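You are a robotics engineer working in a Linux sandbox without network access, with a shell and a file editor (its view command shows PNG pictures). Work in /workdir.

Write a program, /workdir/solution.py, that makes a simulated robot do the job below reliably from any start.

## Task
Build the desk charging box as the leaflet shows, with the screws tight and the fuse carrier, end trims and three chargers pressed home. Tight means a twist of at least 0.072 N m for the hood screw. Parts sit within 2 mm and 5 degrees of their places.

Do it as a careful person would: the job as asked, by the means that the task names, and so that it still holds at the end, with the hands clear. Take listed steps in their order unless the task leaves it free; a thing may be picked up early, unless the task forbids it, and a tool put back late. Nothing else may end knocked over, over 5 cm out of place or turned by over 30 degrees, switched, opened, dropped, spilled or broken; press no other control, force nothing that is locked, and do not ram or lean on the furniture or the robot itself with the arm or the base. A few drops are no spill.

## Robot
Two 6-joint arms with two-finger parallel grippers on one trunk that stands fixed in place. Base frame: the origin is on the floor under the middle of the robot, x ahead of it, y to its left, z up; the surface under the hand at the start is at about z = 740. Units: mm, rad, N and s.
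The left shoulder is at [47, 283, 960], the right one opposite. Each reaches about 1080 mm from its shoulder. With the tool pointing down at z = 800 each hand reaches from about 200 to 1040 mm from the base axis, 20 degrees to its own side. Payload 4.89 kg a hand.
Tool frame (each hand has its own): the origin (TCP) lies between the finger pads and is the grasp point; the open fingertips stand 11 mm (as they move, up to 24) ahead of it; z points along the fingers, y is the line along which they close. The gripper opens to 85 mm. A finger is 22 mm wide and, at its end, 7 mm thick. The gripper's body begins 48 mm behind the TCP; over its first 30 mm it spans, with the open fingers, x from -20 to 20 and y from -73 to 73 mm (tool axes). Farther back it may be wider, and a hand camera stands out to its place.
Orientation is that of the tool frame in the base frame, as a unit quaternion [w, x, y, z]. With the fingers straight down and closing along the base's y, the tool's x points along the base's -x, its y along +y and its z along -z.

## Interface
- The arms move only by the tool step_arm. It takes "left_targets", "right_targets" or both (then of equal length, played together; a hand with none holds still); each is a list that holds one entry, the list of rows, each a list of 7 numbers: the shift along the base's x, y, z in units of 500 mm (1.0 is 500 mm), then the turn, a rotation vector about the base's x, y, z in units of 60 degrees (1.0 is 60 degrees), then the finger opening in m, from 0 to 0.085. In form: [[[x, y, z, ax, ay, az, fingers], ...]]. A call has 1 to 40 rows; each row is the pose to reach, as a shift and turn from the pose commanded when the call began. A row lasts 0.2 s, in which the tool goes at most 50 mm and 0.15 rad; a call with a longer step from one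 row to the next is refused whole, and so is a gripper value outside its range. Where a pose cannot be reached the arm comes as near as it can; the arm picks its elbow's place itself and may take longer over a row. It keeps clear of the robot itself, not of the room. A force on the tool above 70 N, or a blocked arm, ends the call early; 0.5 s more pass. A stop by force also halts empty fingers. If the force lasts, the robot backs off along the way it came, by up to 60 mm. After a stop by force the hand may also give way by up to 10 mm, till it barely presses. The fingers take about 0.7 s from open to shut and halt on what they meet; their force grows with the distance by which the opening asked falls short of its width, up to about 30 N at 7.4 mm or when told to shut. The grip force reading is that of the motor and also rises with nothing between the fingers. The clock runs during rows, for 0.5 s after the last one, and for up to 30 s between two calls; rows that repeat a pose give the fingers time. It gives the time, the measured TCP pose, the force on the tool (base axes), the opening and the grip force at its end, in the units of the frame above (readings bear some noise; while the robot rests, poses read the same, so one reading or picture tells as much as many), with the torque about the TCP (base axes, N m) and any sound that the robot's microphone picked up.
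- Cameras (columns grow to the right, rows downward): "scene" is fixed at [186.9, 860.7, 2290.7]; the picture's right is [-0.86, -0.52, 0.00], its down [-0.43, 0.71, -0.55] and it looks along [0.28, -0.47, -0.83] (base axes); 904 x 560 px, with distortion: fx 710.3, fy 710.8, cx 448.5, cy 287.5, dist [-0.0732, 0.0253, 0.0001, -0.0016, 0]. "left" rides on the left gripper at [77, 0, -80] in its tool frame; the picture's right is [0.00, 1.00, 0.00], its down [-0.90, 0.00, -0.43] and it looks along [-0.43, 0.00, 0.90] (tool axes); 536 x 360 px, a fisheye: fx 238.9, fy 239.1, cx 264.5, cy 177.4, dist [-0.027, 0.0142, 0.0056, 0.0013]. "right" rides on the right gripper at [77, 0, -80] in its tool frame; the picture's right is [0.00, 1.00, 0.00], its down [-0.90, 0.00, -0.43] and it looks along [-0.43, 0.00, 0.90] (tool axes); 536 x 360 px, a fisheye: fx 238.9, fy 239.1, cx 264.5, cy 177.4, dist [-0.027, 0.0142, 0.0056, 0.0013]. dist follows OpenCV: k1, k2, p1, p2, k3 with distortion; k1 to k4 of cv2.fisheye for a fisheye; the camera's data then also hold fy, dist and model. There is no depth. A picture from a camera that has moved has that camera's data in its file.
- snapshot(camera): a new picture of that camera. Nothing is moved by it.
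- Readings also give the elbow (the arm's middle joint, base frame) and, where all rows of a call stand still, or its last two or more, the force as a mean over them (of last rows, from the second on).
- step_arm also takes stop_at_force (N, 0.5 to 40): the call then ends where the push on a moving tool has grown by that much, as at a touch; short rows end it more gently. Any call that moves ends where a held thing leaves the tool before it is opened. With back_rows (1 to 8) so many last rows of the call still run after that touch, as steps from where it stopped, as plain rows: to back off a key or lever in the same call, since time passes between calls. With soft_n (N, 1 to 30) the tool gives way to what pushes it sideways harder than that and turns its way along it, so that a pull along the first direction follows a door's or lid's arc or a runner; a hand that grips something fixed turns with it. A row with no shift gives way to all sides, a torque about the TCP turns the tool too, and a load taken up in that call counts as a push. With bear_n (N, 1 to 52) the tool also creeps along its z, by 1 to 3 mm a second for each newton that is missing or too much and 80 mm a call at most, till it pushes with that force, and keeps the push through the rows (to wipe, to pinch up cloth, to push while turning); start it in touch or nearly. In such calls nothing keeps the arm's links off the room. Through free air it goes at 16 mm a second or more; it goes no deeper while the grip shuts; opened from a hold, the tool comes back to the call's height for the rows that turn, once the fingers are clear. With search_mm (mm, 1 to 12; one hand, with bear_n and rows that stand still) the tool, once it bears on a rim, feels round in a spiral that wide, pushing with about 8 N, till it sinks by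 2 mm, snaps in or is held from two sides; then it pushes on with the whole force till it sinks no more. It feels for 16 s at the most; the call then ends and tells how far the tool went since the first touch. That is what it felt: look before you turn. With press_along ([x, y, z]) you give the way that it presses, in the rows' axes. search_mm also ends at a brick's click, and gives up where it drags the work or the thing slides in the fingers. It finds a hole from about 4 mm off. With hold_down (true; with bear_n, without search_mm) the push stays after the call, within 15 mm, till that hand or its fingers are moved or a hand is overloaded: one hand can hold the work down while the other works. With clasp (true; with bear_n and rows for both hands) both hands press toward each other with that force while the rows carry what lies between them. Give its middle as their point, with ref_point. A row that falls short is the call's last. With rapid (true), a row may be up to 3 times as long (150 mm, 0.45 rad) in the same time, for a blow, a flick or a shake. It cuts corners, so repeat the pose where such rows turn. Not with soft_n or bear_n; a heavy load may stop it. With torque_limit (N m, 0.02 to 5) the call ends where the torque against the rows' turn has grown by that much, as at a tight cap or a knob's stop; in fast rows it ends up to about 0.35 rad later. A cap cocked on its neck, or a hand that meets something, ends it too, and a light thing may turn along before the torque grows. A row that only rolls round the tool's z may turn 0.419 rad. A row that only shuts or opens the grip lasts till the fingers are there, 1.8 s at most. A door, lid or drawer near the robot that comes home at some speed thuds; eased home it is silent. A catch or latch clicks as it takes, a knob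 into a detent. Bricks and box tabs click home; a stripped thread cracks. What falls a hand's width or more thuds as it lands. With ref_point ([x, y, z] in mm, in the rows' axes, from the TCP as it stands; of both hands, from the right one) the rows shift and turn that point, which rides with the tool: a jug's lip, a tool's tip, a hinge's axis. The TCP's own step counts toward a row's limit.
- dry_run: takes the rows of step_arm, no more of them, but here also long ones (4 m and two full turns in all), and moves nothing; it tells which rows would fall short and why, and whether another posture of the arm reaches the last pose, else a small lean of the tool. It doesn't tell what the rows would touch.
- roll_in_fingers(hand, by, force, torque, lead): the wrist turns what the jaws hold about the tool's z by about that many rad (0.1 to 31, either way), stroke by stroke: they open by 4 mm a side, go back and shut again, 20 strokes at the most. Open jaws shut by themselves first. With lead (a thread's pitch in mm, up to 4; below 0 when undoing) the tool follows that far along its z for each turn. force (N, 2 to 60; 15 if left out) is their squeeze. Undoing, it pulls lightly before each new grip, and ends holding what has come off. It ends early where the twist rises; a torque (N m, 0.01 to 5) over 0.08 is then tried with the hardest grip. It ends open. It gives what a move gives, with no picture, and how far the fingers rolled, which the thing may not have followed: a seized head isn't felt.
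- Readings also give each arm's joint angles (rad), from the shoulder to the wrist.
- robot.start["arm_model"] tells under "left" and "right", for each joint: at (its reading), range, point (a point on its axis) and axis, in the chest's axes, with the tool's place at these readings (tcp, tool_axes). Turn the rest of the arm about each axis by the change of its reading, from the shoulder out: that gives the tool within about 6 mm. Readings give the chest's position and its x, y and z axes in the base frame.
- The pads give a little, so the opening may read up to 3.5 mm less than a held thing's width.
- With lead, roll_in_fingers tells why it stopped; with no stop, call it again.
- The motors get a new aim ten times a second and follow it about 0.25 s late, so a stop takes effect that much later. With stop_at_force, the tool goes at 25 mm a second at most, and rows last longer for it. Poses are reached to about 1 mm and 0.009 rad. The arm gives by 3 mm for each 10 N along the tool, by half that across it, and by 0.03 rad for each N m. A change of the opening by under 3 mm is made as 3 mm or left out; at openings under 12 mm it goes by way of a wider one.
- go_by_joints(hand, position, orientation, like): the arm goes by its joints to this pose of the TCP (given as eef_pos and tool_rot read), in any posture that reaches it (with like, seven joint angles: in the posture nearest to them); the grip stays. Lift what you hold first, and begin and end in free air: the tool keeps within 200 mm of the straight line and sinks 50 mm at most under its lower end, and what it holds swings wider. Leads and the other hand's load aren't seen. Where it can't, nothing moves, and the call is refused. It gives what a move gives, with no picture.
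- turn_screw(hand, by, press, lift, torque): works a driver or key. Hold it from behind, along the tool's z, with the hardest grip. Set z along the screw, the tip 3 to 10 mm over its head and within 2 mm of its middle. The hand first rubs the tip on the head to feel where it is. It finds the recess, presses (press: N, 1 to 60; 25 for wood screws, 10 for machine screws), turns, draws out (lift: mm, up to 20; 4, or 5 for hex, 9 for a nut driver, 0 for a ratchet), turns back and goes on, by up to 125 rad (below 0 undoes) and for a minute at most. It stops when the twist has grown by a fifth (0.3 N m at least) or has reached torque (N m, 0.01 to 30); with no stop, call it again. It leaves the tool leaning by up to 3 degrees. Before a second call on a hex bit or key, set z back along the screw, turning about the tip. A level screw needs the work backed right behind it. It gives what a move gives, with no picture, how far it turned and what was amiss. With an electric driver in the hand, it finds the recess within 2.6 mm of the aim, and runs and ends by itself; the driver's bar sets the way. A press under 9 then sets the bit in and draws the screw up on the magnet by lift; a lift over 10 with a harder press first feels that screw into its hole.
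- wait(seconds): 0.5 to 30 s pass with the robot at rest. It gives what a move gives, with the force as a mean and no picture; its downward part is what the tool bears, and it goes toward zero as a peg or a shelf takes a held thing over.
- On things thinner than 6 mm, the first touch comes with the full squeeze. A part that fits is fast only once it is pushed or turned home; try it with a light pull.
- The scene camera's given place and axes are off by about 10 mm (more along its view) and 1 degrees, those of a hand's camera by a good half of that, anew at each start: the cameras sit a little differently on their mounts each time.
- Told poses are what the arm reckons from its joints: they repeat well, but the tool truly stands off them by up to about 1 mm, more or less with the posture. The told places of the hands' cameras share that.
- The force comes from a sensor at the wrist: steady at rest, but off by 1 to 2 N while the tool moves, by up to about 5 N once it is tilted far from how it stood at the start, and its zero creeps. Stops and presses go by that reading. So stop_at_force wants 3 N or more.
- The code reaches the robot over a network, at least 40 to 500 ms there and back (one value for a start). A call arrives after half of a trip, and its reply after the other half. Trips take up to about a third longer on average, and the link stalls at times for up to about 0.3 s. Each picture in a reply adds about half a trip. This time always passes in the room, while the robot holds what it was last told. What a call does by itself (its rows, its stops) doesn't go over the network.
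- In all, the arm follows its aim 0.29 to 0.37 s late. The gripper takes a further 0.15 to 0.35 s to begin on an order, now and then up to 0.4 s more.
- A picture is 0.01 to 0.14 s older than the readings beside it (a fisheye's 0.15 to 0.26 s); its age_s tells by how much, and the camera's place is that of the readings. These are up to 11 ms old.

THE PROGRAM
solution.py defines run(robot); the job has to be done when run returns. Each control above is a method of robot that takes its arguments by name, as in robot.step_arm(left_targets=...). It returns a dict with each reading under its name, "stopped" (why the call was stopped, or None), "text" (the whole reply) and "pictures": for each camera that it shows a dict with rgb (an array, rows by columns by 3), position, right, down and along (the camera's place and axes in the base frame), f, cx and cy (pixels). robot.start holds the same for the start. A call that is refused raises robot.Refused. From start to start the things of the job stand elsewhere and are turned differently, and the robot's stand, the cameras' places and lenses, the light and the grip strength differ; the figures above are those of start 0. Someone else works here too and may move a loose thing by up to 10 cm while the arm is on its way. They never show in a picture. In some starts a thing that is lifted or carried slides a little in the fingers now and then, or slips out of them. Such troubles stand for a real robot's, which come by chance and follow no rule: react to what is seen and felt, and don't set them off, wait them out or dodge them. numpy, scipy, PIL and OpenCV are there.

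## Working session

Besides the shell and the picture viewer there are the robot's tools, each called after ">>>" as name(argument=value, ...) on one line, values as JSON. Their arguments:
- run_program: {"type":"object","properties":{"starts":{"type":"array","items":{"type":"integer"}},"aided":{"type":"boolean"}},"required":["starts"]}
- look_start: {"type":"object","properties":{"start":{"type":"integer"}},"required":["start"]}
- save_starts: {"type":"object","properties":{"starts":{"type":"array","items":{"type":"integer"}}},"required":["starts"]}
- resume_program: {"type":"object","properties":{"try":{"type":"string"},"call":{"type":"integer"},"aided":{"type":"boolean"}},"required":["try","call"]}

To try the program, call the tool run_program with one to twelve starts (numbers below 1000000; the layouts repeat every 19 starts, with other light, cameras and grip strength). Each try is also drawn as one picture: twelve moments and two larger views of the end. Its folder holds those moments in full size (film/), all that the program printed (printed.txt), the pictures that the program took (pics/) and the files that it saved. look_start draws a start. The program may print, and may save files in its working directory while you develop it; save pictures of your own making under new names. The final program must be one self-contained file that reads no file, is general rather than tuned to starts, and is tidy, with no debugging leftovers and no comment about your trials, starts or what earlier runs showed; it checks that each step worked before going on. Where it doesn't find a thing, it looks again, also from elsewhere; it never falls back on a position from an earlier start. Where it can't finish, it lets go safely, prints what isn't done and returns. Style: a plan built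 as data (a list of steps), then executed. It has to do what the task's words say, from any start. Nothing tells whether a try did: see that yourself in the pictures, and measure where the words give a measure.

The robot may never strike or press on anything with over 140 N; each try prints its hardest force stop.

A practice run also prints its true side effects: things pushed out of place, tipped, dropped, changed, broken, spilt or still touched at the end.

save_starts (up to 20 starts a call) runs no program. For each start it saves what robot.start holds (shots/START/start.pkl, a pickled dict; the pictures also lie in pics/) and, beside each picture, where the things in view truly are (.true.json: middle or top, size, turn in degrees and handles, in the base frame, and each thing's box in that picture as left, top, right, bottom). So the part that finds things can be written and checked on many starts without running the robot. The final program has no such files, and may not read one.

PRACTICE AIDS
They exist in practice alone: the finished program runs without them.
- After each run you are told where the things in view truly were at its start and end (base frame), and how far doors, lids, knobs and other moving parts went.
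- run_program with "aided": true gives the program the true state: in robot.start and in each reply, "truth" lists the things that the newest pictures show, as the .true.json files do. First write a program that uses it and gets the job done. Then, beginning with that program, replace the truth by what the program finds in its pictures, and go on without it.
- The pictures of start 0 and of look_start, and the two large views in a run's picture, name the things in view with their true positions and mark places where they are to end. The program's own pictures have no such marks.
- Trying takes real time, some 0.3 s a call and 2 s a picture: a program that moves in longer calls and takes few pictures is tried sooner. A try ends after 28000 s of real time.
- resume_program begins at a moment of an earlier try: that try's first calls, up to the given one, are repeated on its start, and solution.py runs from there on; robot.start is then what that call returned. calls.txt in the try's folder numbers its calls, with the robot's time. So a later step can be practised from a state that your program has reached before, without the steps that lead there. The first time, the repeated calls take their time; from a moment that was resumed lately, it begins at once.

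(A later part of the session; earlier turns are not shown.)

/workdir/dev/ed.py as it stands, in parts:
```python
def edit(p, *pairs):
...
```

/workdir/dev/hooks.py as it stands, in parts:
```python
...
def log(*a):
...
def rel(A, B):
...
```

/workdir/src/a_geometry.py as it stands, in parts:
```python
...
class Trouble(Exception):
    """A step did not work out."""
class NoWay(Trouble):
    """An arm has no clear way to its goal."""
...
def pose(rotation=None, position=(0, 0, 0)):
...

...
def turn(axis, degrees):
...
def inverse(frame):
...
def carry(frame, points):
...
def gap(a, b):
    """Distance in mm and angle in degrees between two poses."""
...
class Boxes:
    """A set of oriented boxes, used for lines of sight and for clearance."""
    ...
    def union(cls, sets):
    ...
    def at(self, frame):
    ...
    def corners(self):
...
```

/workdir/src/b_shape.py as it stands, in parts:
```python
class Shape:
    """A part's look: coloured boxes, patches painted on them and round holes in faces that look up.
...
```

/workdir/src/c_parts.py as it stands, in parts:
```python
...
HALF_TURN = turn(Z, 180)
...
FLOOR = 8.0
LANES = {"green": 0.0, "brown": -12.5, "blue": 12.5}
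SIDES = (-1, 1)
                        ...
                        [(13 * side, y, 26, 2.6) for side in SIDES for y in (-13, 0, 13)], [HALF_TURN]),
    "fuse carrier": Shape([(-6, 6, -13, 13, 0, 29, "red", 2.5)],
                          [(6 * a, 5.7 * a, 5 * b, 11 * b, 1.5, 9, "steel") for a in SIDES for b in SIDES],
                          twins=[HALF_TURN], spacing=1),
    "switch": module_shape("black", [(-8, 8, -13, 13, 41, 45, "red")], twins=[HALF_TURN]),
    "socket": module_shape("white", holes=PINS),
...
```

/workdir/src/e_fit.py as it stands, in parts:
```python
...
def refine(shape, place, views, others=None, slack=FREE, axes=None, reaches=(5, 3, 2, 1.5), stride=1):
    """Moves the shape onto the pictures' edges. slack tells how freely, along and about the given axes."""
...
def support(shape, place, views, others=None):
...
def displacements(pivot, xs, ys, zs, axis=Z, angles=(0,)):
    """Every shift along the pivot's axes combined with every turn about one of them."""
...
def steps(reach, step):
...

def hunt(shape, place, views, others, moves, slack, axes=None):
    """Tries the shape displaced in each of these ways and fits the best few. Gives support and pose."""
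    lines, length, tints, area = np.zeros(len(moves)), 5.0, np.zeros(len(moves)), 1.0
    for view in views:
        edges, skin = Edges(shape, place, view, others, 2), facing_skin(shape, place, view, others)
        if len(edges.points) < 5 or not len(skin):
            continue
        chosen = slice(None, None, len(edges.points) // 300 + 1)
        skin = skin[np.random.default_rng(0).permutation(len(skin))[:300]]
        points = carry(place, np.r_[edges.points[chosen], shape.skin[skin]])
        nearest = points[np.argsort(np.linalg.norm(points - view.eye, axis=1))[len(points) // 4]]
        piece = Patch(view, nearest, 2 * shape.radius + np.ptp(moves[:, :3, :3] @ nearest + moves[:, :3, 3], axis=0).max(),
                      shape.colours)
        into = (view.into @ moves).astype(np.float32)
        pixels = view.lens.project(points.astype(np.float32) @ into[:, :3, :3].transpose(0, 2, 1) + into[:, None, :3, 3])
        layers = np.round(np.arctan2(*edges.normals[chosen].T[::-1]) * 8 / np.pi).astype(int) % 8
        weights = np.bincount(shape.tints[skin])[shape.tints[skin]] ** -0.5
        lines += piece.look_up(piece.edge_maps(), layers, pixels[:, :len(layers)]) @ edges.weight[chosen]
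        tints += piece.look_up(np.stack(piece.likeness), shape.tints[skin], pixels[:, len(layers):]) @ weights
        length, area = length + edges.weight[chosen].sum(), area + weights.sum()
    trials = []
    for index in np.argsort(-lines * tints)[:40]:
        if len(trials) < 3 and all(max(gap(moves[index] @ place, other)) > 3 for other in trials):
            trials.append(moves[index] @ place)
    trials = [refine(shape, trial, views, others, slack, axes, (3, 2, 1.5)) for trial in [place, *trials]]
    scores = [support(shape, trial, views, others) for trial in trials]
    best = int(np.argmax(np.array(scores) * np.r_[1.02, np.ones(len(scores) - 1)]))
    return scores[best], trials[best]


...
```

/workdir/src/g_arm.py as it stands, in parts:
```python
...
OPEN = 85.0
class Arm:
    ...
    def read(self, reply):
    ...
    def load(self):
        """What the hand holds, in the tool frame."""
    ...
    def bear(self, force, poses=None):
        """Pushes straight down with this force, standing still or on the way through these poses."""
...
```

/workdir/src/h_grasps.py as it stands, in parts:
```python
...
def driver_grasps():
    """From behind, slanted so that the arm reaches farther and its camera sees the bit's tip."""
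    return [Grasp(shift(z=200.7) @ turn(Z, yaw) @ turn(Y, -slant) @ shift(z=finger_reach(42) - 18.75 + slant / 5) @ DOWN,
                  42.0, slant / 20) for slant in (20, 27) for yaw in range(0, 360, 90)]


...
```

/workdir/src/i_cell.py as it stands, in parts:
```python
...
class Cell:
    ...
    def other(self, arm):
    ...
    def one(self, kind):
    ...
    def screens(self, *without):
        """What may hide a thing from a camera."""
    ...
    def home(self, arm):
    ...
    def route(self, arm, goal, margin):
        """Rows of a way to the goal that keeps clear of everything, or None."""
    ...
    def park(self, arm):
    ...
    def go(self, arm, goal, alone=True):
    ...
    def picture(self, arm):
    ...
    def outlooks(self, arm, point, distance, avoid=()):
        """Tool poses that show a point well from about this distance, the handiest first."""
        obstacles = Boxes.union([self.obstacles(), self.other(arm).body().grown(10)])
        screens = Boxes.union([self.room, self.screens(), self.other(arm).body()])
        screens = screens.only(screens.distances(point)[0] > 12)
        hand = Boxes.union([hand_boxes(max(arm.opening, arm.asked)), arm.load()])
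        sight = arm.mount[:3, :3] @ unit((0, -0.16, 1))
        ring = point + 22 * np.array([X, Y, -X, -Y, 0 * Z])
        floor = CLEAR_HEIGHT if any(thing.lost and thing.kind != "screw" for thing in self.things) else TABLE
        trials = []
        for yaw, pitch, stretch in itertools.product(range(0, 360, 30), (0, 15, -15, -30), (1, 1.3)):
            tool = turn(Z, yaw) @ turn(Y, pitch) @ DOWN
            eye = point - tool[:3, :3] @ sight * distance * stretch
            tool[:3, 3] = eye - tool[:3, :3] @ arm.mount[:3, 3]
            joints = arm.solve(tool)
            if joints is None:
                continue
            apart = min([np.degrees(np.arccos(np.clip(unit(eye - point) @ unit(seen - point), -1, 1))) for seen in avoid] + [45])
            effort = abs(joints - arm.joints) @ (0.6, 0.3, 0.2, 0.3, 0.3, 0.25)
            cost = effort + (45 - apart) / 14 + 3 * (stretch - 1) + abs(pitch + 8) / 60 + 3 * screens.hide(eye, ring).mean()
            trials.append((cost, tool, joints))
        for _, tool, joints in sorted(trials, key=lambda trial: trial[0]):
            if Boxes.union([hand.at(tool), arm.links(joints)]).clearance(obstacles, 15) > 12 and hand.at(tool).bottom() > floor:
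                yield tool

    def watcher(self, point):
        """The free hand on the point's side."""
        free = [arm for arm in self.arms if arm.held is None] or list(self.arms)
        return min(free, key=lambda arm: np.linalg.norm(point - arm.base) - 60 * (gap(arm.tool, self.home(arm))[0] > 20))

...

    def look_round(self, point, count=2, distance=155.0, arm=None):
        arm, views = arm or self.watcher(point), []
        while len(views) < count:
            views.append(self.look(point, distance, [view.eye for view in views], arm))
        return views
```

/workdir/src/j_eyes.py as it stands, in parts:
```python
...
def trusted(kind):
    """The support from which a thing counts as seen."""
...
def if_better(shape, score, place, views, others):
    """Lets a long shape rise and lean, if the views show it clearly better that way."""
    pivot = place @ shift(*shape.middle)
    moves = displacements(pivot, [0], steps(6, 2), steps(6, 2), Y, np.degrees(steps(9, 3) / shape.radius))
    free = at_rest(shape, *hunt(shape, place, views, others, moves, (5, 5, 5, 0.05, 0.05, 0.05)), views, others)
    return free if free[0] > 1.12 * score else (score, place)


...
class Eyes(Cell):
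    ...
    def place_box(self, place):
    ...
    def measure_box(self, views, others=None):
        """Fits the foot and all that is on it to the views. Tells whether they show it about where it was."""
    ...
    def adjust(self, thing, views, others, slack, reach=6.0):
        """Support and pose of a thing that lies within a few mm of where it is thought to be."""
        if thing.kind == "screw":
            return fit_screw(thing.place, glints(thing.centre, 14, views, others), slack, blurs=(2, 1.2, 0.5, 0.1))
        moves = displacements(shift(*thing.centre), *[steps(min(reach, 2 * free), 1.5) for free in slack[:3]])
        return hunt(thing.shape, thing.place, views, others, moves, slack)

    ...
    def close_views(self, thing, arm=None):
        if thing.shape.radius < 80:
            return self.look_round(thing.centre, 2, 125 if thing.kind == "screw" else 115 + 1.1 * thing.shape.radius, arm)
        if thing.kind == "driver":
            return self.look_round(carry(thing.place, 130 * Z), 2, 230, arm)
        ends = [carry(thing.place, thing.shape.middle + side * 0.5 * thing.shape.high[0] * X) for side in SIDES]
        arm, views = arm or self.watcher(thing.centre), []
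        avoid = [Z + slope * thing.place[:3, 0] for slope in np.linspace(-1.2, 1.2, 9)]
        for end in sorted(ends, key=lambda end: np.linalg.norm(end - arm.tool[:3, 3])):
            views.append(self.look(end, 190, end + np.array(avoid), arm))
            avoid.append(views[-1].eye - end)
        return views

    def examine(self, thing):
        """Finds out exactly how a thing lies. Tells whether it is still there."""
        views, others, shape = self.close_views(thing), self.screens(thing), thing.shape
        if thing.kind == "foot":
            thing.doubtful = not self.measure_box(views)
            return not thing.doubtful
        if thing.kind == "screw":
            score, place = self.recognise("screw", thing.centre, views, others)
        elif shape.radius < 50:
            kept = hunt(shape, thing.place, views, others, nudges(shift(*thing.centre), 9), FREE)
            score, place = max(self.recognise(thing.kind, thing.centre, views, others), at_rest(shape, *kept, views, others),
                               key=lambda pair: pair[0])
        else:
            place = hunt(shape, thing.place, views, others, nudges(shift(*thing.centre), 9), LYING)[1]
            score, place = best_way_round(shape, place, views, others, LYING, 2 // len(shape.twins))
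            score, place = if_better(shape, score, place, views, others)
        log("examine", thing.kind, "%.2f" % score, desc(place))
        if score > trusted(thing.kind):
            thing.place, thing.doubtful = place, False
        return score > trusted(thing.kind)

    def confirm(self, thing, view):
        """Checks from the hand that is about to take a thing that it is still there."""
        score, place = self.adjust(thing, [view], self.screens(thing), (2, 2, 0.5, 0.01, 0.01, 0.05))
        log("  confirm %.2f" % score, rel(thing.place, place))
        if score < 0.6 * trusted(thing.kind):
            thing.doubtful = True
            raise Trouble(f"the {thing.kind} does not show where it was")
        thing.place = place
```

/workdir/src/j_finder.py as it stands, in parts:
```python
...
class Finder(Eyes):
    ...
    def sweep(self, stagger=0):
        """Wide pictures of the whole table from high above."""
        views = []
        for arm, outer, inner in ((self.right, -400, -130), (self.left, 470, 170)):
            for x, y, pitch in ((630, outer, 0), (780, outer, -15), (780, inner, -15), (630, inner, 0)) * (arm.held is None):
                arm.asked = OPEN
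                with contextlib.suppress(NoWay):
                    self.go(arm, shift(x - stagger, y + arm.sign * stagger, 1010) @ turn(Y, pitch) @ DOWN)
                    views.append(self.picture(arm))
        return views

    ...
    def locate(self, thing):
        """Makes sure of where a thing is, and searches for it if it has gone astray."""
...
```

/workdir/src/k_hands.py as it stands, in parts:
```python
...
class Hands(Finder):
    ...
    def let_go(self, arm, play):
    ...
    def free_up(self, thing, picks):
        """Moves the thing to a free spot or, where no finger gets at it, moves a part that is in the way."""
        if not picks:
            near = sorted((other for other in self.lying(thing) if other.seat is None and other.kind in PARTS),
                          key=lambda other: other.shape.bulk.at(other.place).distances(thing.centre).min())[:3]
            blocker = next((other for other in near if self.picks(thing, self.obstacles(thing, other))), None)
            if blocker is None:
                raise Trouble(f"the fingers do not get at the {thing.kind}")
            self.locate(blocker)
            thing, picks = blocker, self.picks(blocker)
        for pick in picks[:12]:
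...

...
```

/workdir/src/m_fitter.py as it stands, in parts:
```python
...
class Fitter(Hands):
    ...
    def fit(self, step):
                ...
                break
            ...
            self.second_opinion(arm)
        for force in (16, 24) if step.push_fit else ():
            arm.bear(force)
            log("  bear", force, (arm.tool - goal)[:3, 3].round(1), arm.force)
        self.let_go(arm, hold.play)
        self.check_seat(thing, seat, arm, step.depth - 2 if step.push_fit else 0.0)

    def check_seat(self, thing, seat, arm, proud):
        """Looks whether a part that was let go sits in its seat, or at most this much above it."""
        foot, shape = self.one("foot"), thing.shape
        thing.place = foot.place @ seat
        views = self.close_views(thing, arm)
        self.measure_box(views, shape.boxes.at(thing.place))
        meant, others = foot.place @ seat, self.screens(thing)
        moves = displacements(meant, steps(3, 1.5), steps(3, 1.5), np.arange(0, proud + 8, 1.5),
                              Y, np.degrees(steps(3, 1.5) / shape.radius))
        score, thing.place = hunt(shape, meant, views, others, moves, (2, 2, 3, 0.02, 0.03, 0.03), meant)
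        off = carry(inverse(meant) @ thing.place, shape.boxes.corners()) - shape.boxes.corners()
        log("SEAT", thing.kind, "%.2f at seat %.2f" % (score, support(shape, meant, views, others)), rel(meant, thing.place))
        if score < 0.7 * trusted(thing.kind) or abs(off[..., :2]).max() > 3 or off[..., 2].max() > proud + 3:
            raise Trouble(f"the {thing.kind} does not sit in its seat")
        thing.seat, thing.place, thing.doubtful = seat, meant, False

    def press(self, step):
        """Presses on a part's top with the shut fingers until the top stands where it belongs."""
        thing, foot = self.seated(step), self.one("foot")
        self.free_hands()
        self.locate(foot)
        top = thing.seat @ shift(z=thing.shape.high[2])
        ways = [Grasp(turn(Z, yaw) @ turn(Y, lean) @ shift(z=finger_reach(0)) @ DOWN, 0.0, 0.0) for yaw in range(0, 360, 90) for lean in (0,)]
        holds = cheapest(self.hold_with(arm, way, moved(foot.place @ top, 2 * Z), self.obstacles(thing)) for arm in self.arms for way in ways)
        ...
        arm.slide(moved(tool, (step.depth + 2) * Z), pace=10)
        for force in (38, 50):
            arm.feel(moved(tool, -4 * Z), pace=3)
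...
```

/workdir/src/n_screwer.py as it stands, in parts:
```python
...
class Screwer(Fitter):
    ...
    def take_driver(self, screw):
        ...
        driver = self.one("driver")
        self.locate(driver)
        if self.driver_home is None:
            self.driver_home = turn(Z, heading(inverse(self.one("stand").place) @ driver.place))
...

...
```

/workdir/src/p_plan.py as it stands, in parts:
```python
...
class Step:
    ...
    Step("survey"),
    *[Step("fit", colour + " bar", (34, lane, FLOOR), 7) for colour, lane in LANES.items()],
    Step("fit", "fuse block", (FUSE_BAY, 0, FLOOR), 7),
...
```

View /workdir/pics/a.png

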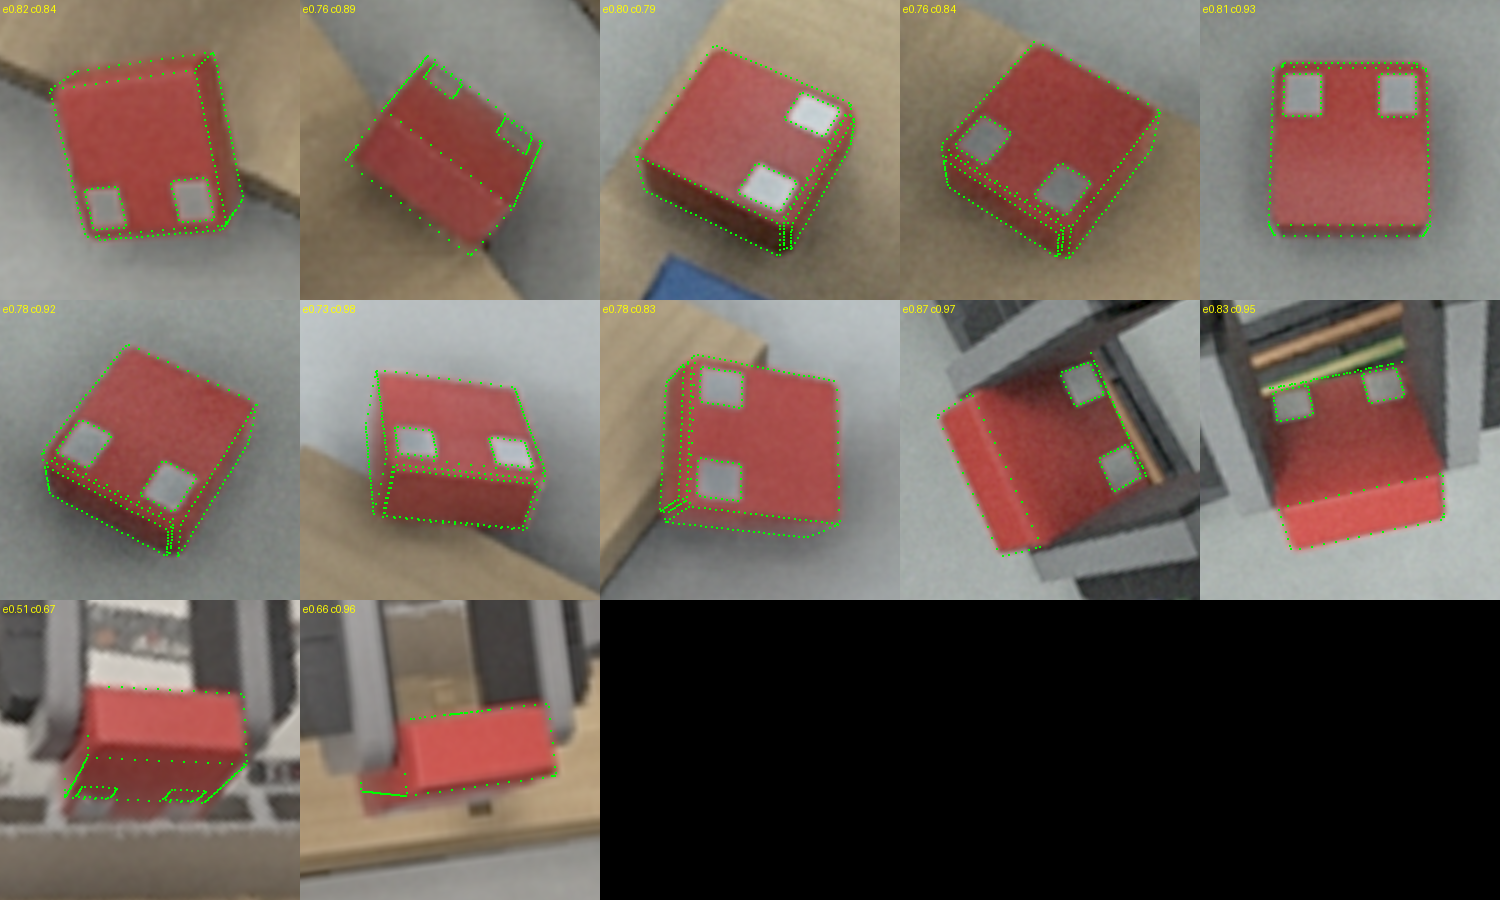

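```bash
cd /workdir; cat > /tmp/e.py <<'E'
exec(open('/workdir/dev/ed.py').read())
edit('src/c_parts.py',
 (('    "fuse carrier": Shape(','    "switch"'), '''    "fuse carrier": Shape([(-6, 6, -13, 13, 1.3, 28.7, "red"), (-4.7, 4.7, -11.7, 11.7, 0, 1.3, "red")],
                          [(6 * a, 5.7 * a, 4.9 * b, 11.1 * b, 2.5, 10, "steel") for a in SIDES for b in SIDES],
                          twins=[HALF_TURN], spacing=1),
'''))
edit('src/e_fit.py',
 ('def hunt(shape, place, views, others, moves, slack, axes=None):\n    """Tries the shape displaced in each of these ways and fits the best few. Gives support and pose."""',
  'def hunt(shape, place, views, others, moves, slack, axes=None, loyalty=1.02):\n    """Tries the shape displaced in each of these ways and fits the best few. Gives support and pose.\n\n    A displaced fit wins only if its support is greater by the factor loyalty.\n    """'),
 ('np.r_[1.02,','np.r_[loyalty,'))
edit('src/i_cell.py',
 ("            trials.append((cost, tool, joints))","            trials.append((cost + min(self.troubles, 2) * self.rng.random(), tool, joints))"),
 (('    def watcher(','    def look_round'),
'''    def watchers(self, point):
        """The hands in the order in which they are asked to look at a point: free ones first, then the nearer."""
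        return sorted(self.arms, key=lambda arm: 1000 * (arm.held is not None) + np.linalg.norm(point - arm.base)
                      - 60 * (gap(arm.tool, self.home(arm))[0] > 20))

    def look(self, point, distance=155.0, avoid=(), arm=None, alone=True):
        for arm in [arm] if arm else self.watchers(point):
            if arm.held is None:
                arm.asked = OPEN
            if alone:
                self.park(self.other(arm))
            for tool in itertools.islice(self.outlooks(arm, np.asarray(point, float), distance, avoid), 6):
                if self.route(arm, tool, 7.0):
                    self.go(arm, tool, alone)
                    view = self.picture(arm)
                    view.screens = Boxes.union([view.screens, arm.load().at(view.tool)])
                    return view
        raise NoWay("there is no place to look from")

'''),
 (('        arm, views = arm or self.watcher(point), []',None),
'''        views = []
        while len(views) < count:
            views.append(self.look(point, distance, [view.eye for view in views], arm))
            arm = views[-1].arm
        return views
'''))
edit('src/j_eyes.py',
 ('arm, views = arm or self.watcher(thing.centre), []\n','views, nearest = [], arm or self.watchers(thing.centre)[0]\n'),
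 ('np.linalg.norm(end - arm.tool[:3, 3])','np.linalg.norm(end - nearest.tool[:3, 3])'),
 ('return hunt(thing.shape, thing.place, views, others, moves, slack)','return hunt(thing.shape, thing.place, views, others, moves, slack, loyalty=1.25)'),
 ('            score, place = if_better(shape, score, place, views, others)','            if score < 0.5:\n                score, place = if_better(shape, score, place, views, others)'),
 ('free[0] > 1.12 * score','free[0] > 1.2 * score'),
 (('        score, place = self.adjust(thing, [view], self.screens(thing), (2, 2','        log("  confirm'),
  '''        others, slack = self.screens(thing), (2, 2, 0.5, 0.01, 0.01, 0.05)
        if thing.kind.endswith("bar"):
            place = refine(thing.shape, thing.place, [view], others, (0.05, 2, 0.05, 1e-3, 1e-3, 0.02), thing.place, (3, 2, 1.5))
            score = support(thing.shape, place, [view], others)
        else:
            score, place = self.adjust(thing, [view], others, slack)
'''),
 ('if score < 0.6 * trusted(thing.kind):\n            thing.doubtful','if score < trusted(thing.kind) * 0.85 ** (1 + self.troubles):\n            thing.doubtful'))
edit('src/k_hands.py',
 ('            if blocker is None:\n','            if blocker is None:\n                thing.doubtful = True\n'))
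edit('src/m_fitter.py',
 (('        for force in (16, 24) if step.push_fit','    def press('),
'''        for force in (16, 24) if step.push_fit else ():
            arm.bear(force)
            log("  bear", force, (arm.tool - goal)[:3, 3].round(1), arm.force)
        felt_right = abs(arm.tool[2, 3] - goal[2, 3]) < 1.3
        self.let_go(arm, hold.play)
        proud = step.depth - 2 if step.push_fit else 0.0
        if not any(self.sits(thing, seat, proud, felt_right) for _ in range(2)):
            raise Trouble(f"the {thing.kind} does not sit in its seat")
        thing.seat, thing.doubtful, thing.fast = seat, False, felt_right and not step.push_fit
        self.place_box(foot.place)

    def sits(self, thing, seat, proud, felt_right):
        """Looks whether a part that was let go sits in its seat, or at most this much above it."""
        foot, shape = self.one("foot"), thing.shape
        thing.place = foot.place @ seat
        views = self.close_views(thing)
        self.measure_box(views, shape.boxes.at(thing.place))
        meant, others = foot.place @ seat, self.screens(thing)
        moves = displacements(meant, steps(3, 1.5), steps(3, 1.5), np.arange(0, proud + 8, 1.5),
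                              Y, np.degrees(steps(3, 1.5) / shape.radius))
        score, thing.place = hunt(shape, meant, views, others, moves, (2, 2, 3, 0.02, 0.03, 0.03), meant)
        off = carry(inverse(meant) @ thing.place, shape.boxes.corners()) - shape.boxes.corners()
        astray = abs(off[..., :2]).max() > 3 or off[..., 2].max() > proud + 3
        log("SEAT", thing.kind, "%.2f at seat %.2f" % (score, support(shape, meant, views, others)), rel(meant, thing.place))
        if astray and score > (1.8 if felt_right else 1.25) * support(shape, meant, views, others):
            return False
        return score > 0.7 * trusted(thing.kind)

'''),
 ('for yaw in range(0, 360, 90) for lean in (0,)]','for yaw in range(0, 360, 90)]'),
 ('turn(Z, yaw) @ turn(Y, lean) @ shift','turn(Z, yaw) @ shift'),
 ('for force in (38, 50):','for force in (38, 50) if step.push_fit else (12,):'))
edit('src/n_screwer.py',
 ('        self.locate(driver)\n        if self.driver_home','        self.locate(self.one("stand"))\n        self.locate(driver)\n        if self.driver_home'))
edit('src/p_plan.py',
 ('*[Step("fit", colour + " bar", (34, lane, FLOOR), 7) for colour, lane in LANES.items()],',
  '*[Step(action, colour + " bar", (34, lane, FLOOR), 7) for colour, lane in LANES.items() for action in ("fit", "press")],'))
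E
python3 /tmp/e.py; grep -n "watcher(" src/*.py; dev/build.sh dev/hooks.py dev/full.py; cat > dev/steps.sh <<'E'
#!/bin/bash
# steps.sh RUN [from-pattern] : one line per step
/workdir/dev/lg.sh $1 130 | grep -v "blob\|small \|large \|VS \|snap \|  firm\|  mate" | cut -d']' -f2- | paste -sd'|' | sed 's/| STEP/\nSTEP/g; s/  */ /g; s/-0\. /0 /g; s/-0\.\]/0]/g; s/\[ /[/g'
E
chmod +x dev/steps.sh
```

```text
2741 solution.py
```

>>> run_program(starts=[1,2,4,5,6,7,8,9], aided=true)

```text
start 1: the program ran to its end; ended at 1708 s after 721 calls; force stops 1, the hardest at 70 N; side effects: charge screw0 is still touched; picture: runs/031_start1/film.png
truly, at the start (base frame, mm): charging box foot middle [600.0, -14.0, 762.0], turned -92.0 degrees; green busbar middle [697.0, -15.0, 767.0], turned -90.0 degrees; brown busbar middle [733.0, -15.0, 771.0], turned -90.0 degrees; blue busbar middle [769.0, -15.0, 771.0], turned -90.0 degrees; fuse block middle [729.0, 235.0, 765.0], turned -178.0 degrees; switch module middle [707.0, 418.0, 774.0], turned 36.0 degrees; socket module middle [801.0, 438.0, 766.0], turned 144.0 degrees; socket module middle [811.0, 349.0, 772.0], turned 52.0 degrees; socket module middle [564.0, 315.0, 766.0], turned -86.0 degrees; usb module middle [644.0, 294.0, 772.0], turned -95.0 degrees; window hood middle [833.0, -15.0, 775.0], turned -90.0 degrees; fuse carrier middle [562.0, 217.0, 754.0], turned -102.0 degrees; hood screw middle [680.0, -294.0, 755.0], turned 54.0 degrees; hood screw middle [590.0, -314.0, 760.0], turned -90.0 degrees; hood screw middle [676.0, -339.0, 755.0], turned -144.0 degrees; hood screw middle [582.0, -486.0, 743.0], turned -38.0 degrees
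truly, at the end (base frame, mm): charging box foot middle [600.0, -14.0, 762.0], turned -93.0 degrees; fuse block middle [606.0, 103.0, 761.0], turned 88.0 degrees; switch module middle [604.0, 56.0, 770.0], turned 87.0 degrees; socket module middle [599.0, -48.0, 768.0], turned -93.0 degrees; socket module middle [601.0, 4.0, 768.0], turned -92.0 degrees; socket module middle [597.0, -100.0, 768.0], turned -93.0 degrees; usb module middle [595.0, -152.0, 768.0], turned 87.0 degrees; window hood middle [600.0, -24.0, 771.0], turned -93.0 degrees; fuse carrier middle [606.0, 103.0, 776.0], turned -93.0 degrees; hood screw middle [396.0, 420.0, 1066.0], turned -59.0 degrees; hood screw middle [593.0, 146.0, 788.0], turned 62.0 degrees; hood screw middle [676.0, -339.0, 755.0], turned -144.0 degrees; end trim middle [647.0, -300.0, 758.0], turned 0.0 degrees; end trim middle [663.0, -389.0, 758.0], turned -94.0 degrees; cube charger middle [727.0, -292.0, 778.0], turned -90.0 degrees; cube charger middle [727.0, -360.0, 778.0], turned -90.0 degrees
fit fuse carrier: the fuse carrier does not go into its seat
fit fuse carrier: the fuse carrier has slid too far in the fingers
fit switch: the other hand does not get at the switch
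start screw screw: the screw's tip does not find the hood
start screw screw: the screw's tip does not find the hood
start screw screw: there is no free spot for the screw
start screw screw: there is no free spot for the screw
start screw screw: there is no free spot for the screw
start screw screw: there is no free spot for the screw
start screw screw: there is no free spot for the screw
LEFT 17

start 2: the program ran to its end; ended at 1953 s after 842 calls; force stops 0; side effects: none; picture: runs/031_start2/film.png
truly, at the start (base frame, mm): charging box foot middle [562.0, 67.0, 762.0], turned 109.0 degrees; green busbar middle [747.0, 35.0, 767.0], turned -90.0 degrees; brown busbar middle [783.0, 35.0, 771.0], turned -90.0 degrees; blue busbar middle [819.0, 35.0, 771.0], turned -90.0 degrees; fuse block middle [823.0, 474.0, 765.0], turned -43.0 degrees; switch module middle [664.0, 402.0, 774.0], turned -67.0 degrees; socket module middle [676.0, 503.0, 766.0], turned 136.0 degrees; socket module middle [810.0, 366.0, 772.0], turned 85.0 degrees; socket module middle [831.0, 255.0, 766.0], turned -98.0 degrees; usb module middle [745.0, 330.0, 772.0], turned -90.0 degrees; window hood middle [883.0, 35.0, 775.0], turned -90.0 degrees; fuse carrier middle [689.0, 302.0, 758.0], turned 82.0 degrees; hood screw middle [629.0, -385.0, 756.0], turned 113.0 degrees; end trim middle [701.0, -227.0, 758.0], turned -132.0 degrees; end trim middle [697.0, -345.0, 758.0], turned 0.0 degrees; cube charger middle [777.0, -242.0, 778.0], turned -90.0 degrees
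truly, at the end (base frame, mm): charging box foot middle [562.0, 68.0, 762.0], turned 110.0 degrees; switch module middle [586.0, 2.0, 770.0], turned -70.0 degrees; socket module middle [551.0, 100.0, 768.0], turned 110.0 degrees; socket module middle [569.0, 51.0, 768.0], turned 110.0 degrees; socket module middle [534.0, 150.0, 768.0], turned 110.0 degrees; usb module middle [516.0, 198.0, 768.0], turned 110.0 degrees; window hood middle [559.0, 78.0, 771.0], turned 109.0 degrees; fuse carrier middle [602.0, -43.0, 776.0], turned 110.0 degrees; end trim middle [701.0, -227.0, 758.0], turned -132.0 degrees; end trim middle [697.0, -345.0, 758.0], turned 0.0 degrees; cube charger middle [777.0, -242.0, 778.0], turned -90.0 degrees; cube charger middle [500.0, -355.0, 762.0], turned 0.0 degrees; cube charger middle [777.0, -378.0, 778.0], turned -90.0 degrees
press fuse carrier: the fuse carrier does not go home
tighten screw: the screw did not come tight
tighten screw: the screw did not come tight
tighten screw: the screw did not come tight
tighten screw: the screw did not come tight
tighten screw: the screw did not come tight
tighten screw: the screw did not come tight
tighten screw: the screw did not come tight
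LEFT 14

start 4: the program ran to its end; ended at 1164 s after 526 calls; force stops 0; side effects: charge screw3 is still touched; picture: runs/031_start4/film.png
truly, at the start (base frame, mm): charging box foot middle [597.0, -97.0, 762.0], turned -116.0 degrees; green busbar middle [787.0, -72.0, 767.0], turned -92.0 degrees; brown busbar middle [823.0, -73.0, 771.0], turned -92.0 degrees; blue busbar middle [859.0, -75.0, 771.0], turned -92.0 degrees; fuse block middle [665.0, 319.0, 765.0], turned -31.0 degrees; switch module middle [799.0, 303.0, 774.0], turned -54.0 degrees; socket module middle [920.0, 349.0, 772.0], turned 28.0 degrees; socket module middle [893.0, 281.0, 772.0], turned -90.0 degrees; socket module middle [892.0, 171.0, 766.0], turned -179.0 degrees; usb module middle [763.0, 213.0, 772.0], turned 140.0 degrees; window hood middle [923.0, -77.0, 775.0], turned -92.0 degrees; fuse carrier middle [655.0, 139.0, 746.0], turned 10.0 degrees; hood screw middle [653.0, -388.0, 743.0], turned 105.0 degrees; hood screw middle [689.0, -464.0, 755.0], turned -101.0 degrees; end trim middle [747.0, -350.0, 758.0], turned 0.0 degrees; end trim middle [747.0, -445.0, 758.0], turned 0.0 degrees
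truly, at the end (base frame, mm): charging box foot middle [597.0, -99.0, 762.0], turned -116.0 degrees; fuse block middle [648.0, 8.0, 761.0], turned 64.0 degrees; switch module middle [628.0, -35.0, 770.0], turned -116.0 degrees; socket module middle [605.0, -83.0, 768.0], turned -116.0 degrees; socket module middle [582.0, -130.0, 768.0], turned -116.0 degrees; socket module middle [560.0, -176.0, 768.0], turned -116.0 degrees; usb module middle [538.0, -223.0, 768.0], turned 64.0 degrees; window hood middle [593.0, -107.0, 771.0], turned -116.0 degrees; fuse carrier middle [648.0, 8.0, 776.0], turned -115.0 degrees; hood screw middle [652.0, 52.0, 788.0], turned 33.0 degrees; hood screw middle [653.0, -388.0, 743.0], turned 105.0 degrees; hood screw middle [679.0, 39.0, 788.0], turned -147.0 degrees; hood screw middle [388.0, -320.0, 1069.0], turned -98.0 degrees; end trim middle [747.0, -350.0, 758.0], turned 0.0 degrees; end trim middle [747.0, -445.0, 758.0], turned 0.0 degrees; cube charger middle [827.0, -342.0, 778.0], turned -90.0 degrees
start screw screw: the fingers did not close on the screw
start screw screw: there is no free spot for the screw
start screw screw: there is no free spot for the screw
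start screw screw: there is no free spot for the screw
start screw screw: there is no free spot for the screw
start screw screw: there is no free spot for the screw
start screw screw: there is no free spot for the screw
LEFT 16

start 5: the program ran to its end; ended at 1140 s after 519 calls; force stops 0; side effects: none; picture: runs/031_start5/film.png
truly, at the start (base frame, mm): charging box foot middle [526.0, 99.0, 762.0], turned 73.0 degrees; green busbar middle [697.0, 85.0, 767.0], turned -90.0 degrees; brown busbar middle [733.0, 85.0, 771.0], turned -90.0 degrees; blue busbar middle [769.0, 85.0, 771.0], turned -90.0 degrees; fuse block middle [584.0, 521.0, 765.0], turned -133.0 degrees; switch module middle [842.0, 322.0, 768.0], turned -119.0 degrees; socket module middle [795.0, 495.0, 772.0], turned -90.0 degrees; socket module middle [795.0, 430.0, 772.0], turned -90.0 degrees; socket module middle [620.0, 445.0, 772.0], turned -90.0 degrees; usb module middle [695.0, 380.0, 772.0], turned -90.0 degrees; window hood middle [833.0, 85.0, 775.0], turned -90.0 degrees; fuse carrier middle [673.0, 336.0, 758.0], turned -91.0 degrees; hood screw middle [590.0, -180.0, 760.0], turned -90.0 degrees; hood screw middle [590.0, -214.0, 760.0], turned -90.0 degrees; hood screw middle [590.0, -248.0, 760.0], turned -90.0 degrees; hood screw middle [558.0, -381.0, 743.0], turned -89.0 degrees
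truly, at the end (base frame, mm): charging box foot middle [527.0, 99.0, 762.0], turned 73.0 degrees; fuse block middle [492.0, -15.0, 761.0], turned 73.0 degrees; switch module middle [507.0, 32.0, 770.0], turned 73.0 degrees; socket module middle [522.0, 82.0, 768.0], turned 73.0 degrees; socket module middle [553.0, 180.0, 768.0], turned 73.0 degrees; socket module middle [537.0, 131.0, 768.0], turned 73.0 degrees; usb module middle [568.0, 231.0, 768.0], turned -107.0 degrees; window hood middle [530.0, 108.0, 771.0], turned 73.0 degrees; fuse carrier middle [492.0, -15.0, 776.0], turned 72.0 degrees; hood screw middle [465.0, -49.0, 788.0], turned 69.0 degrees; hood screw middle [494.0, -58.0, 788.0], turned -117.0 degrees; hood screw middle [594.0, 265.0, 788.0], turned -131.0 degrees; hood screw middle [558.0, -381.0, 743.0], turned -89.0 degrees; end trim middle [647.0, -200.0, 758.0], turned 0.0 degrees; end trim middle [647.0, -295.0, 758.0], turned 0.0 degrees; cube charger middle [727.0, -192.0, 778.0], turned -90.0 degrees
start screw screw: no clear way for the right arm
start screw screw: no clear way for the right arm
start screw screw: no clear way for the right arm
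start screw screw: no clear way for the right arm
start screw screw: no clear way for the right arm
start screw screw: no clear way for the right arm
start screw screw: no clear way for the right arm
LEFT 15

start 6: the program ran to its end; ended at 1461 s after 685 calls; force stops 0; side effects: charge screw1 is still touched; picture: runs/031_start6/film.png
truly, at the start (base frame, mm): charging box foot middle [557.0, -35.0, 762.0], turned -85.0 degrees; green busbar middle [697.0, -15.0, 767.0], turned -90.0 degrees; brown busbar middle [733.0, -15.0, 771.0], turned -90.0 degrees; blue busbar middle [769.0, -15.0, 771.0], turned -90.0 degrees; fuse block middle [584.0, 356.0, 765.0], turned -36.0 degrees; switch module middle [706.0, 433.0, 768.0], turned -154.0 degrees; socket module middle [811.0, 419.0, 772.0], turned 44.0 degrees; socket module middle [795.0, 330.0, 772.0], turned -90.0 degrees; socket module middle [795.0, 265.0, 772.0], turned -90.0 degrees; usb module middle [702.0, 293.0, 772.0], turned 99.0 degrees; window hood middle [833.0, -15.0, 775.0], turned -90.0 degrees; fuse carrier middle [695.0, 206.0, 746.0], turned 103.0 degrees; hood screw middle [594.0, -459.0, 755.0], turned 114.0 degrees; end trim middle [647.0, -300.0, 758.0], turned 0.0 degrees; end trim middle [647.0, -395.0, 758.0], turned 0.0 degrees; cube charger middle [727.0, -292.0, 778.0], turned -90.0 degrees
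truly, at the end (base frame, mm): charging box foot middle [557.0, -35.0, 762.0], turned -85.0 degrees; green busbar middle [560.0, -69.0, 753.0], turned -85.0 degrees; brown busbar middle [548.0, -70.0, 757.0], turned -85.0 degrees; blue busbar middle [573.0, -68.0, 757.0], turned -85.0 degrees; fuse block middle [548.0, 82.0, 761.0], turned -85.0 degrees; switch module middle [552.0, 35.0, 770.0], turned 95.0 degrees; socket module middle [556.0, -18.0, 768.0], turned -86.0 degrees; socket module middle [561.0, -70.0, 768.0], turned -85.0 degrees; socket module middle [565.0, -121.0, 768.0], turned -86.0 degrees; usb module middle [569.0, -173.0, 768.0], turned 95.0 degrees; window hood middle [558.0, -45.0, 771.0], turned -85.0 degrees; fuse carrier middle [548.0, 82.0, 776.0], turned -85.0 degrees; hood screw middle [400.0, -320.0, 1070.0], turned -166.0 degrees; end trim middle [647.0, -300.0, 758.0], turned 0.0 degrees; end trim middle [647.0, -395.0, 758.0], turned 0.0 degrees; cube charger middle [727.0, -292.0, 778.0], turned -90.0 degrees
fit green bar: the green bar left the fingers
fit blue bar: the blue bar does not show where it was
fit fuse block: the fuse block left the fingers
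start screw screw: the screw left the fingers
start screw screw: there is no free spot for the screw
start screw screw: there is no free spot for the screw
start screw screw: there is no free spot for the screw
start screw screw: there is no free spot for the screw
start screw screw: there is no free spot for the screw
start screw screw: there is no free spot for the screw
LEFT 17

start 7: the program ran to its end; ended at 2820 s after 1267 calls; force stops 0; side effects: none; picture: runs/031_start7/film.png
truly, at the start (base frame, mm): charging box foot middle [551.0, -59.0, 762.0], turned 84.0 degrees; green busbar middle [747.0, -65.0, 767.0], turned -90.0 degrees; brown busbar middle [783.0, -65.0, 771.0], turned -90.0 degrees; blue busbar middle [819.0, -65.0, 771.0], turned -90.0 degrees; fuse block middle [670.0, 269.0, 765.0], turned 32.0 degrees; switch module middle [727.0, 359.0, 774.0], turned 163.0 degrees; socket module middle [864.0, 369.0, 772.0], turned -78.0 degrees; socket module middle [848.0, 285.0, 772.0], turned -87.0 degrees; socket module middle [852.0, 220.0, 772.0], turned -87.0 degrees; usb module middle [664.0, 121.0, 761.0], turned 118.0 degrees; window hood middle [883.0, -65.0, 775.0], turned -90.0 degrees; fuse carrier middle [697.0, 210.0, 758.0], turned 41.0 degrees; hood screw middle [640.0, -330.0, 760.0], turned -90.0 degrees; hood screw middle [640.0, -364.0, 760.0], turned -90.0 degrees; hood screw middle [737.0, -511.0, 756.0], turned 16.0 degrees; end trim middle [697.0, -350.0, 758.0], turned 0.0 degrees
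truly, at the end (base frame, mm): charging box foot middle [553.0, -59.0, 762.0], turned 84.0 degrees; switch module middle [546.0, -128.0, 770.0], turned 84.0 degrees; socket module middle [557.0, -25.0, 768.0], turned 84.0 degrees; socket module middle [562.0, 27.0, 768.0], turned 84.0 degrees; socket module middle [552.0, -77.0, 768.0], turned 84.0 degrees; usb module middle [568.0, 78.0, 768.0], turned 84.0 degrees; window hood middle [555.0, -50.0, 771.0], turned 84.0 degrees; fuse carrier middle [541.0, -177.0, 776.0], turned -96.0 degrees; end trim middle [572.0, 118.0, 793.0], turned 84.0 degrees; end trim middle [537.0, -218.0, 793.0], turned 84.0 degrees; cube charger middle [563.0, 27.0, 793.0], turned 84.0 degrees; cube charger middle [557.0, -25.0, 793.0], turned 84.0 degrees; cube charger middle [552.0, -77.0, 793.0], turned 84.0 degrees
fit brown bar: the brown bar left the fingers
fit blue bar: the blue bar left the fingers
fit blue bar: the blue bar left the fingers
fit blue bar: the blue bar does not show clearly
fit switch: the switch does not go into its seat
fit switch: the switch does not go into its seat
fit switch: the switch does not sit in its seat
start screw screw: the fingers do not get at the screw
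fit trim: the trim does not sit in its seat
BUILT

start 8: the program ran to its end; ended at 1115 s after 549 calls; force stops 0; side effects: none; picture: runs/031_start8/film.png
truly, at the start (base frame, mm): charging box foot middle [520.0, 78.0, 762.0], turned -62.0 degrees; green busbar middle [697.0, 85.0, 767.0], turned -90.0 degrees; brown busbar middle [733.0, 85.0, 771.0], turned -90.0 degrees; blue busbar middle [769.0, 85.0, 771.0], turned -90.0 degrees; fuse block middle [626.0, 488.0, 765.0], turned -15.0 degrees; switch module middle [728.0, 494.0, 774.0], turned 130.0 degrees; socket module middle [795.0, 495.0, 772.0], turned -90.0 degrees; socket module middle [845.0, 431.0, 766.0], turned -70.0 degrees; socket module middle [760.0, 299.0, 767.0], turned -90.0 degrees; usb module middle [576.0, 396.0, 772.0], turned -26.0 degrees; window hood middle [833.0, 85.0, 775.0], turned -90.0 degrees; fuse carrier middle [611.0, 307.0, 746.0], turned -120.0 degrees; hood screw middle [751.0, -137.0, 743.0], turned 87.0 degrees; hood screw middle [557.0, -201.0, 748.0], turned -126.0 degrees; hood screw middle [590.0, -248.0, 760.0], turned -90.0 degrees; hood screw middle [595.0, -341.0, 756.0], turned 160.0 degrees
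truly, at the end (base frame, mm): charging box foot middle [520.0, 77.0, 762.0], turned -62.0 degrees; switch module middle [488.0, 140.0, 770.0], turned 117.0 degrees; socket module middle [512.0, 93.0, 768.0], turned -63.0 degrees; socket module middle [536.0, 47.0, 768.0], turned -62.0 degrees; socket module middle [560.0, 0.0, 768.0], turned -62.0 degrees; usb module middle [584.0, -46.0, 768.0], turned -63.0 degrees; window hood middle [525.0, 68.0, 771.0], turned -63.0 degrees; fuse carrier middle [466.0, 182.0, 776.0], turned 117.0 degrees; hood screw middle [751.0, -137.0, 743.0], turned 87.0 degrees; hood screw middle [557.0, -201.0, 748.0], turned -126.0 degrees; hood screw middle [433.0, 212.0, 788.0], turned -175.0 degrees; hood screw middle [460.0, 226.0, 788.0], turned 115.0 degrees; end trim middle [647.0, -200.0, 758.0], turned 0.0 degrees; end trim middle [659.0, -275.0, 758.0], turned 25.0 degrees; cube charger middle [727.0, -192.0, 778.0], turned -90.0 degrees; cube charger middle [727.0, -260.0, 778.0], turned -90.0 degrees
fit socket: the socket does not show where it was
start screw screw: the fingers do not get at the screw
start screw screw: the fingers do not get at the screw
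start screw screw: the fingers do not get at the screw
start screw screw: the fingers do not get at the screw
start screw screw: the fingers do not get at the screw
start screw screw: the fingers do not get at the screw
start screw screw: the fingers do not get at the screw
LEFT 16

start 9: the program ran to its end; ended at 1076 s after 540 calls; force stops 0; side effects: charge screw1 is still touched; picture: runs/031_start9/film.png
truly, at the start (base frame, mm): charging box foot middle [623.0, -61.0, 762.0], turned -90.0 degrees; green busbar middle [747.0, -65.0, 767.0], turned -90.0 degrees; brown busbar middle [783.0, -65.0, 771.0], turned -90.0 degrees; blue busbar middle [819.0, -65.0, 771.0], turned -90.0 degrees; fuse block middle [813.0, 292.0, 765.0], turned -18.0 degrees; switch module middle [711.0, 315.0, 774.0], turned 3.0 degrees; socket module middle [775.0, 389.0, 766.0], turned 150.0 degrees; socket module middle [766.0, 210.0, 772.0], turned -57.0 degrees; socket module middle [845.0, 180.0, 772.0], turned -73.0 degrees; usb module middle [606.0, 198.0, 766.0], turned 46.0 degrees; window hood middle [873.0, -83.0, 775.0], turned 90.0 degrees; fuse carrier middle [669.0, 160.0, 746.0], turned 60.0 degrees; hood screw middle [640.0, -330.0, 760.0], turned -90.0 degrees; hood screw middle [604.0, -323.0, 743.0], turned 178.0 degrees; hood screw middle [640.0, -398.0, 760.0], turned -90.0 degrees; hood screw middle [597.0, -520.0, 743.0], turned -160.0 degrees
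truly, at the end (base frame, mm): charging box foot middle [623.0, -62.0, 762.0], turned -90.0 degrees; switch module middle [623.0, 8.0, 770.0], turned -90.0 degrees; socket module middle [623.0, -148.0, 768.0], turned -90.0 degrees; socket module middle [623.0, -44.0, 768.0], turned -90.0 degrees; socket module middle [623.0, -96.0, 768.0], turned -90.0 degrees; usb module middle [623.0, -200.0, 768.0], turned 90.0 degrees; window hood middle [623.0, -71.0, 771.0], turned -90.0 degrees; fuse carrier middle [623.0, 56.0, 776.0], turned -90.0 degrees; hood screw middle [408.0, -320.0, 1070.0], turned 177.0 degrees; hood screw middle [608.0, -240.0, 788.0], turned -60.0 degrees; end trim middle [697.0, -350.0, 758.0], turned 0.0 degrees; end trim middle [697.0, -445.0, 758.0], turned 0.0 degrees; cube charger middle [777.0, -342.0, 778.0], turned -90.0 degrees; cube charger middle [777.0, -410.0, 778.0], turned -90.0 degrees; cube charger middle [777.0, -478.0, 778.0], turned -90.0 degrees
start screw screw: there is no free spot for the screw
start screw screw: there is no free spot for the screw
start screw screw: there is no free spot for the screw
start screw screw: there is no free spot for the screw
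start screw screw: there is no free spot for the screw
start screw screw: there is no free spot for the screw
start screw screw: there is no free spot for the screw
LEFT 15
```

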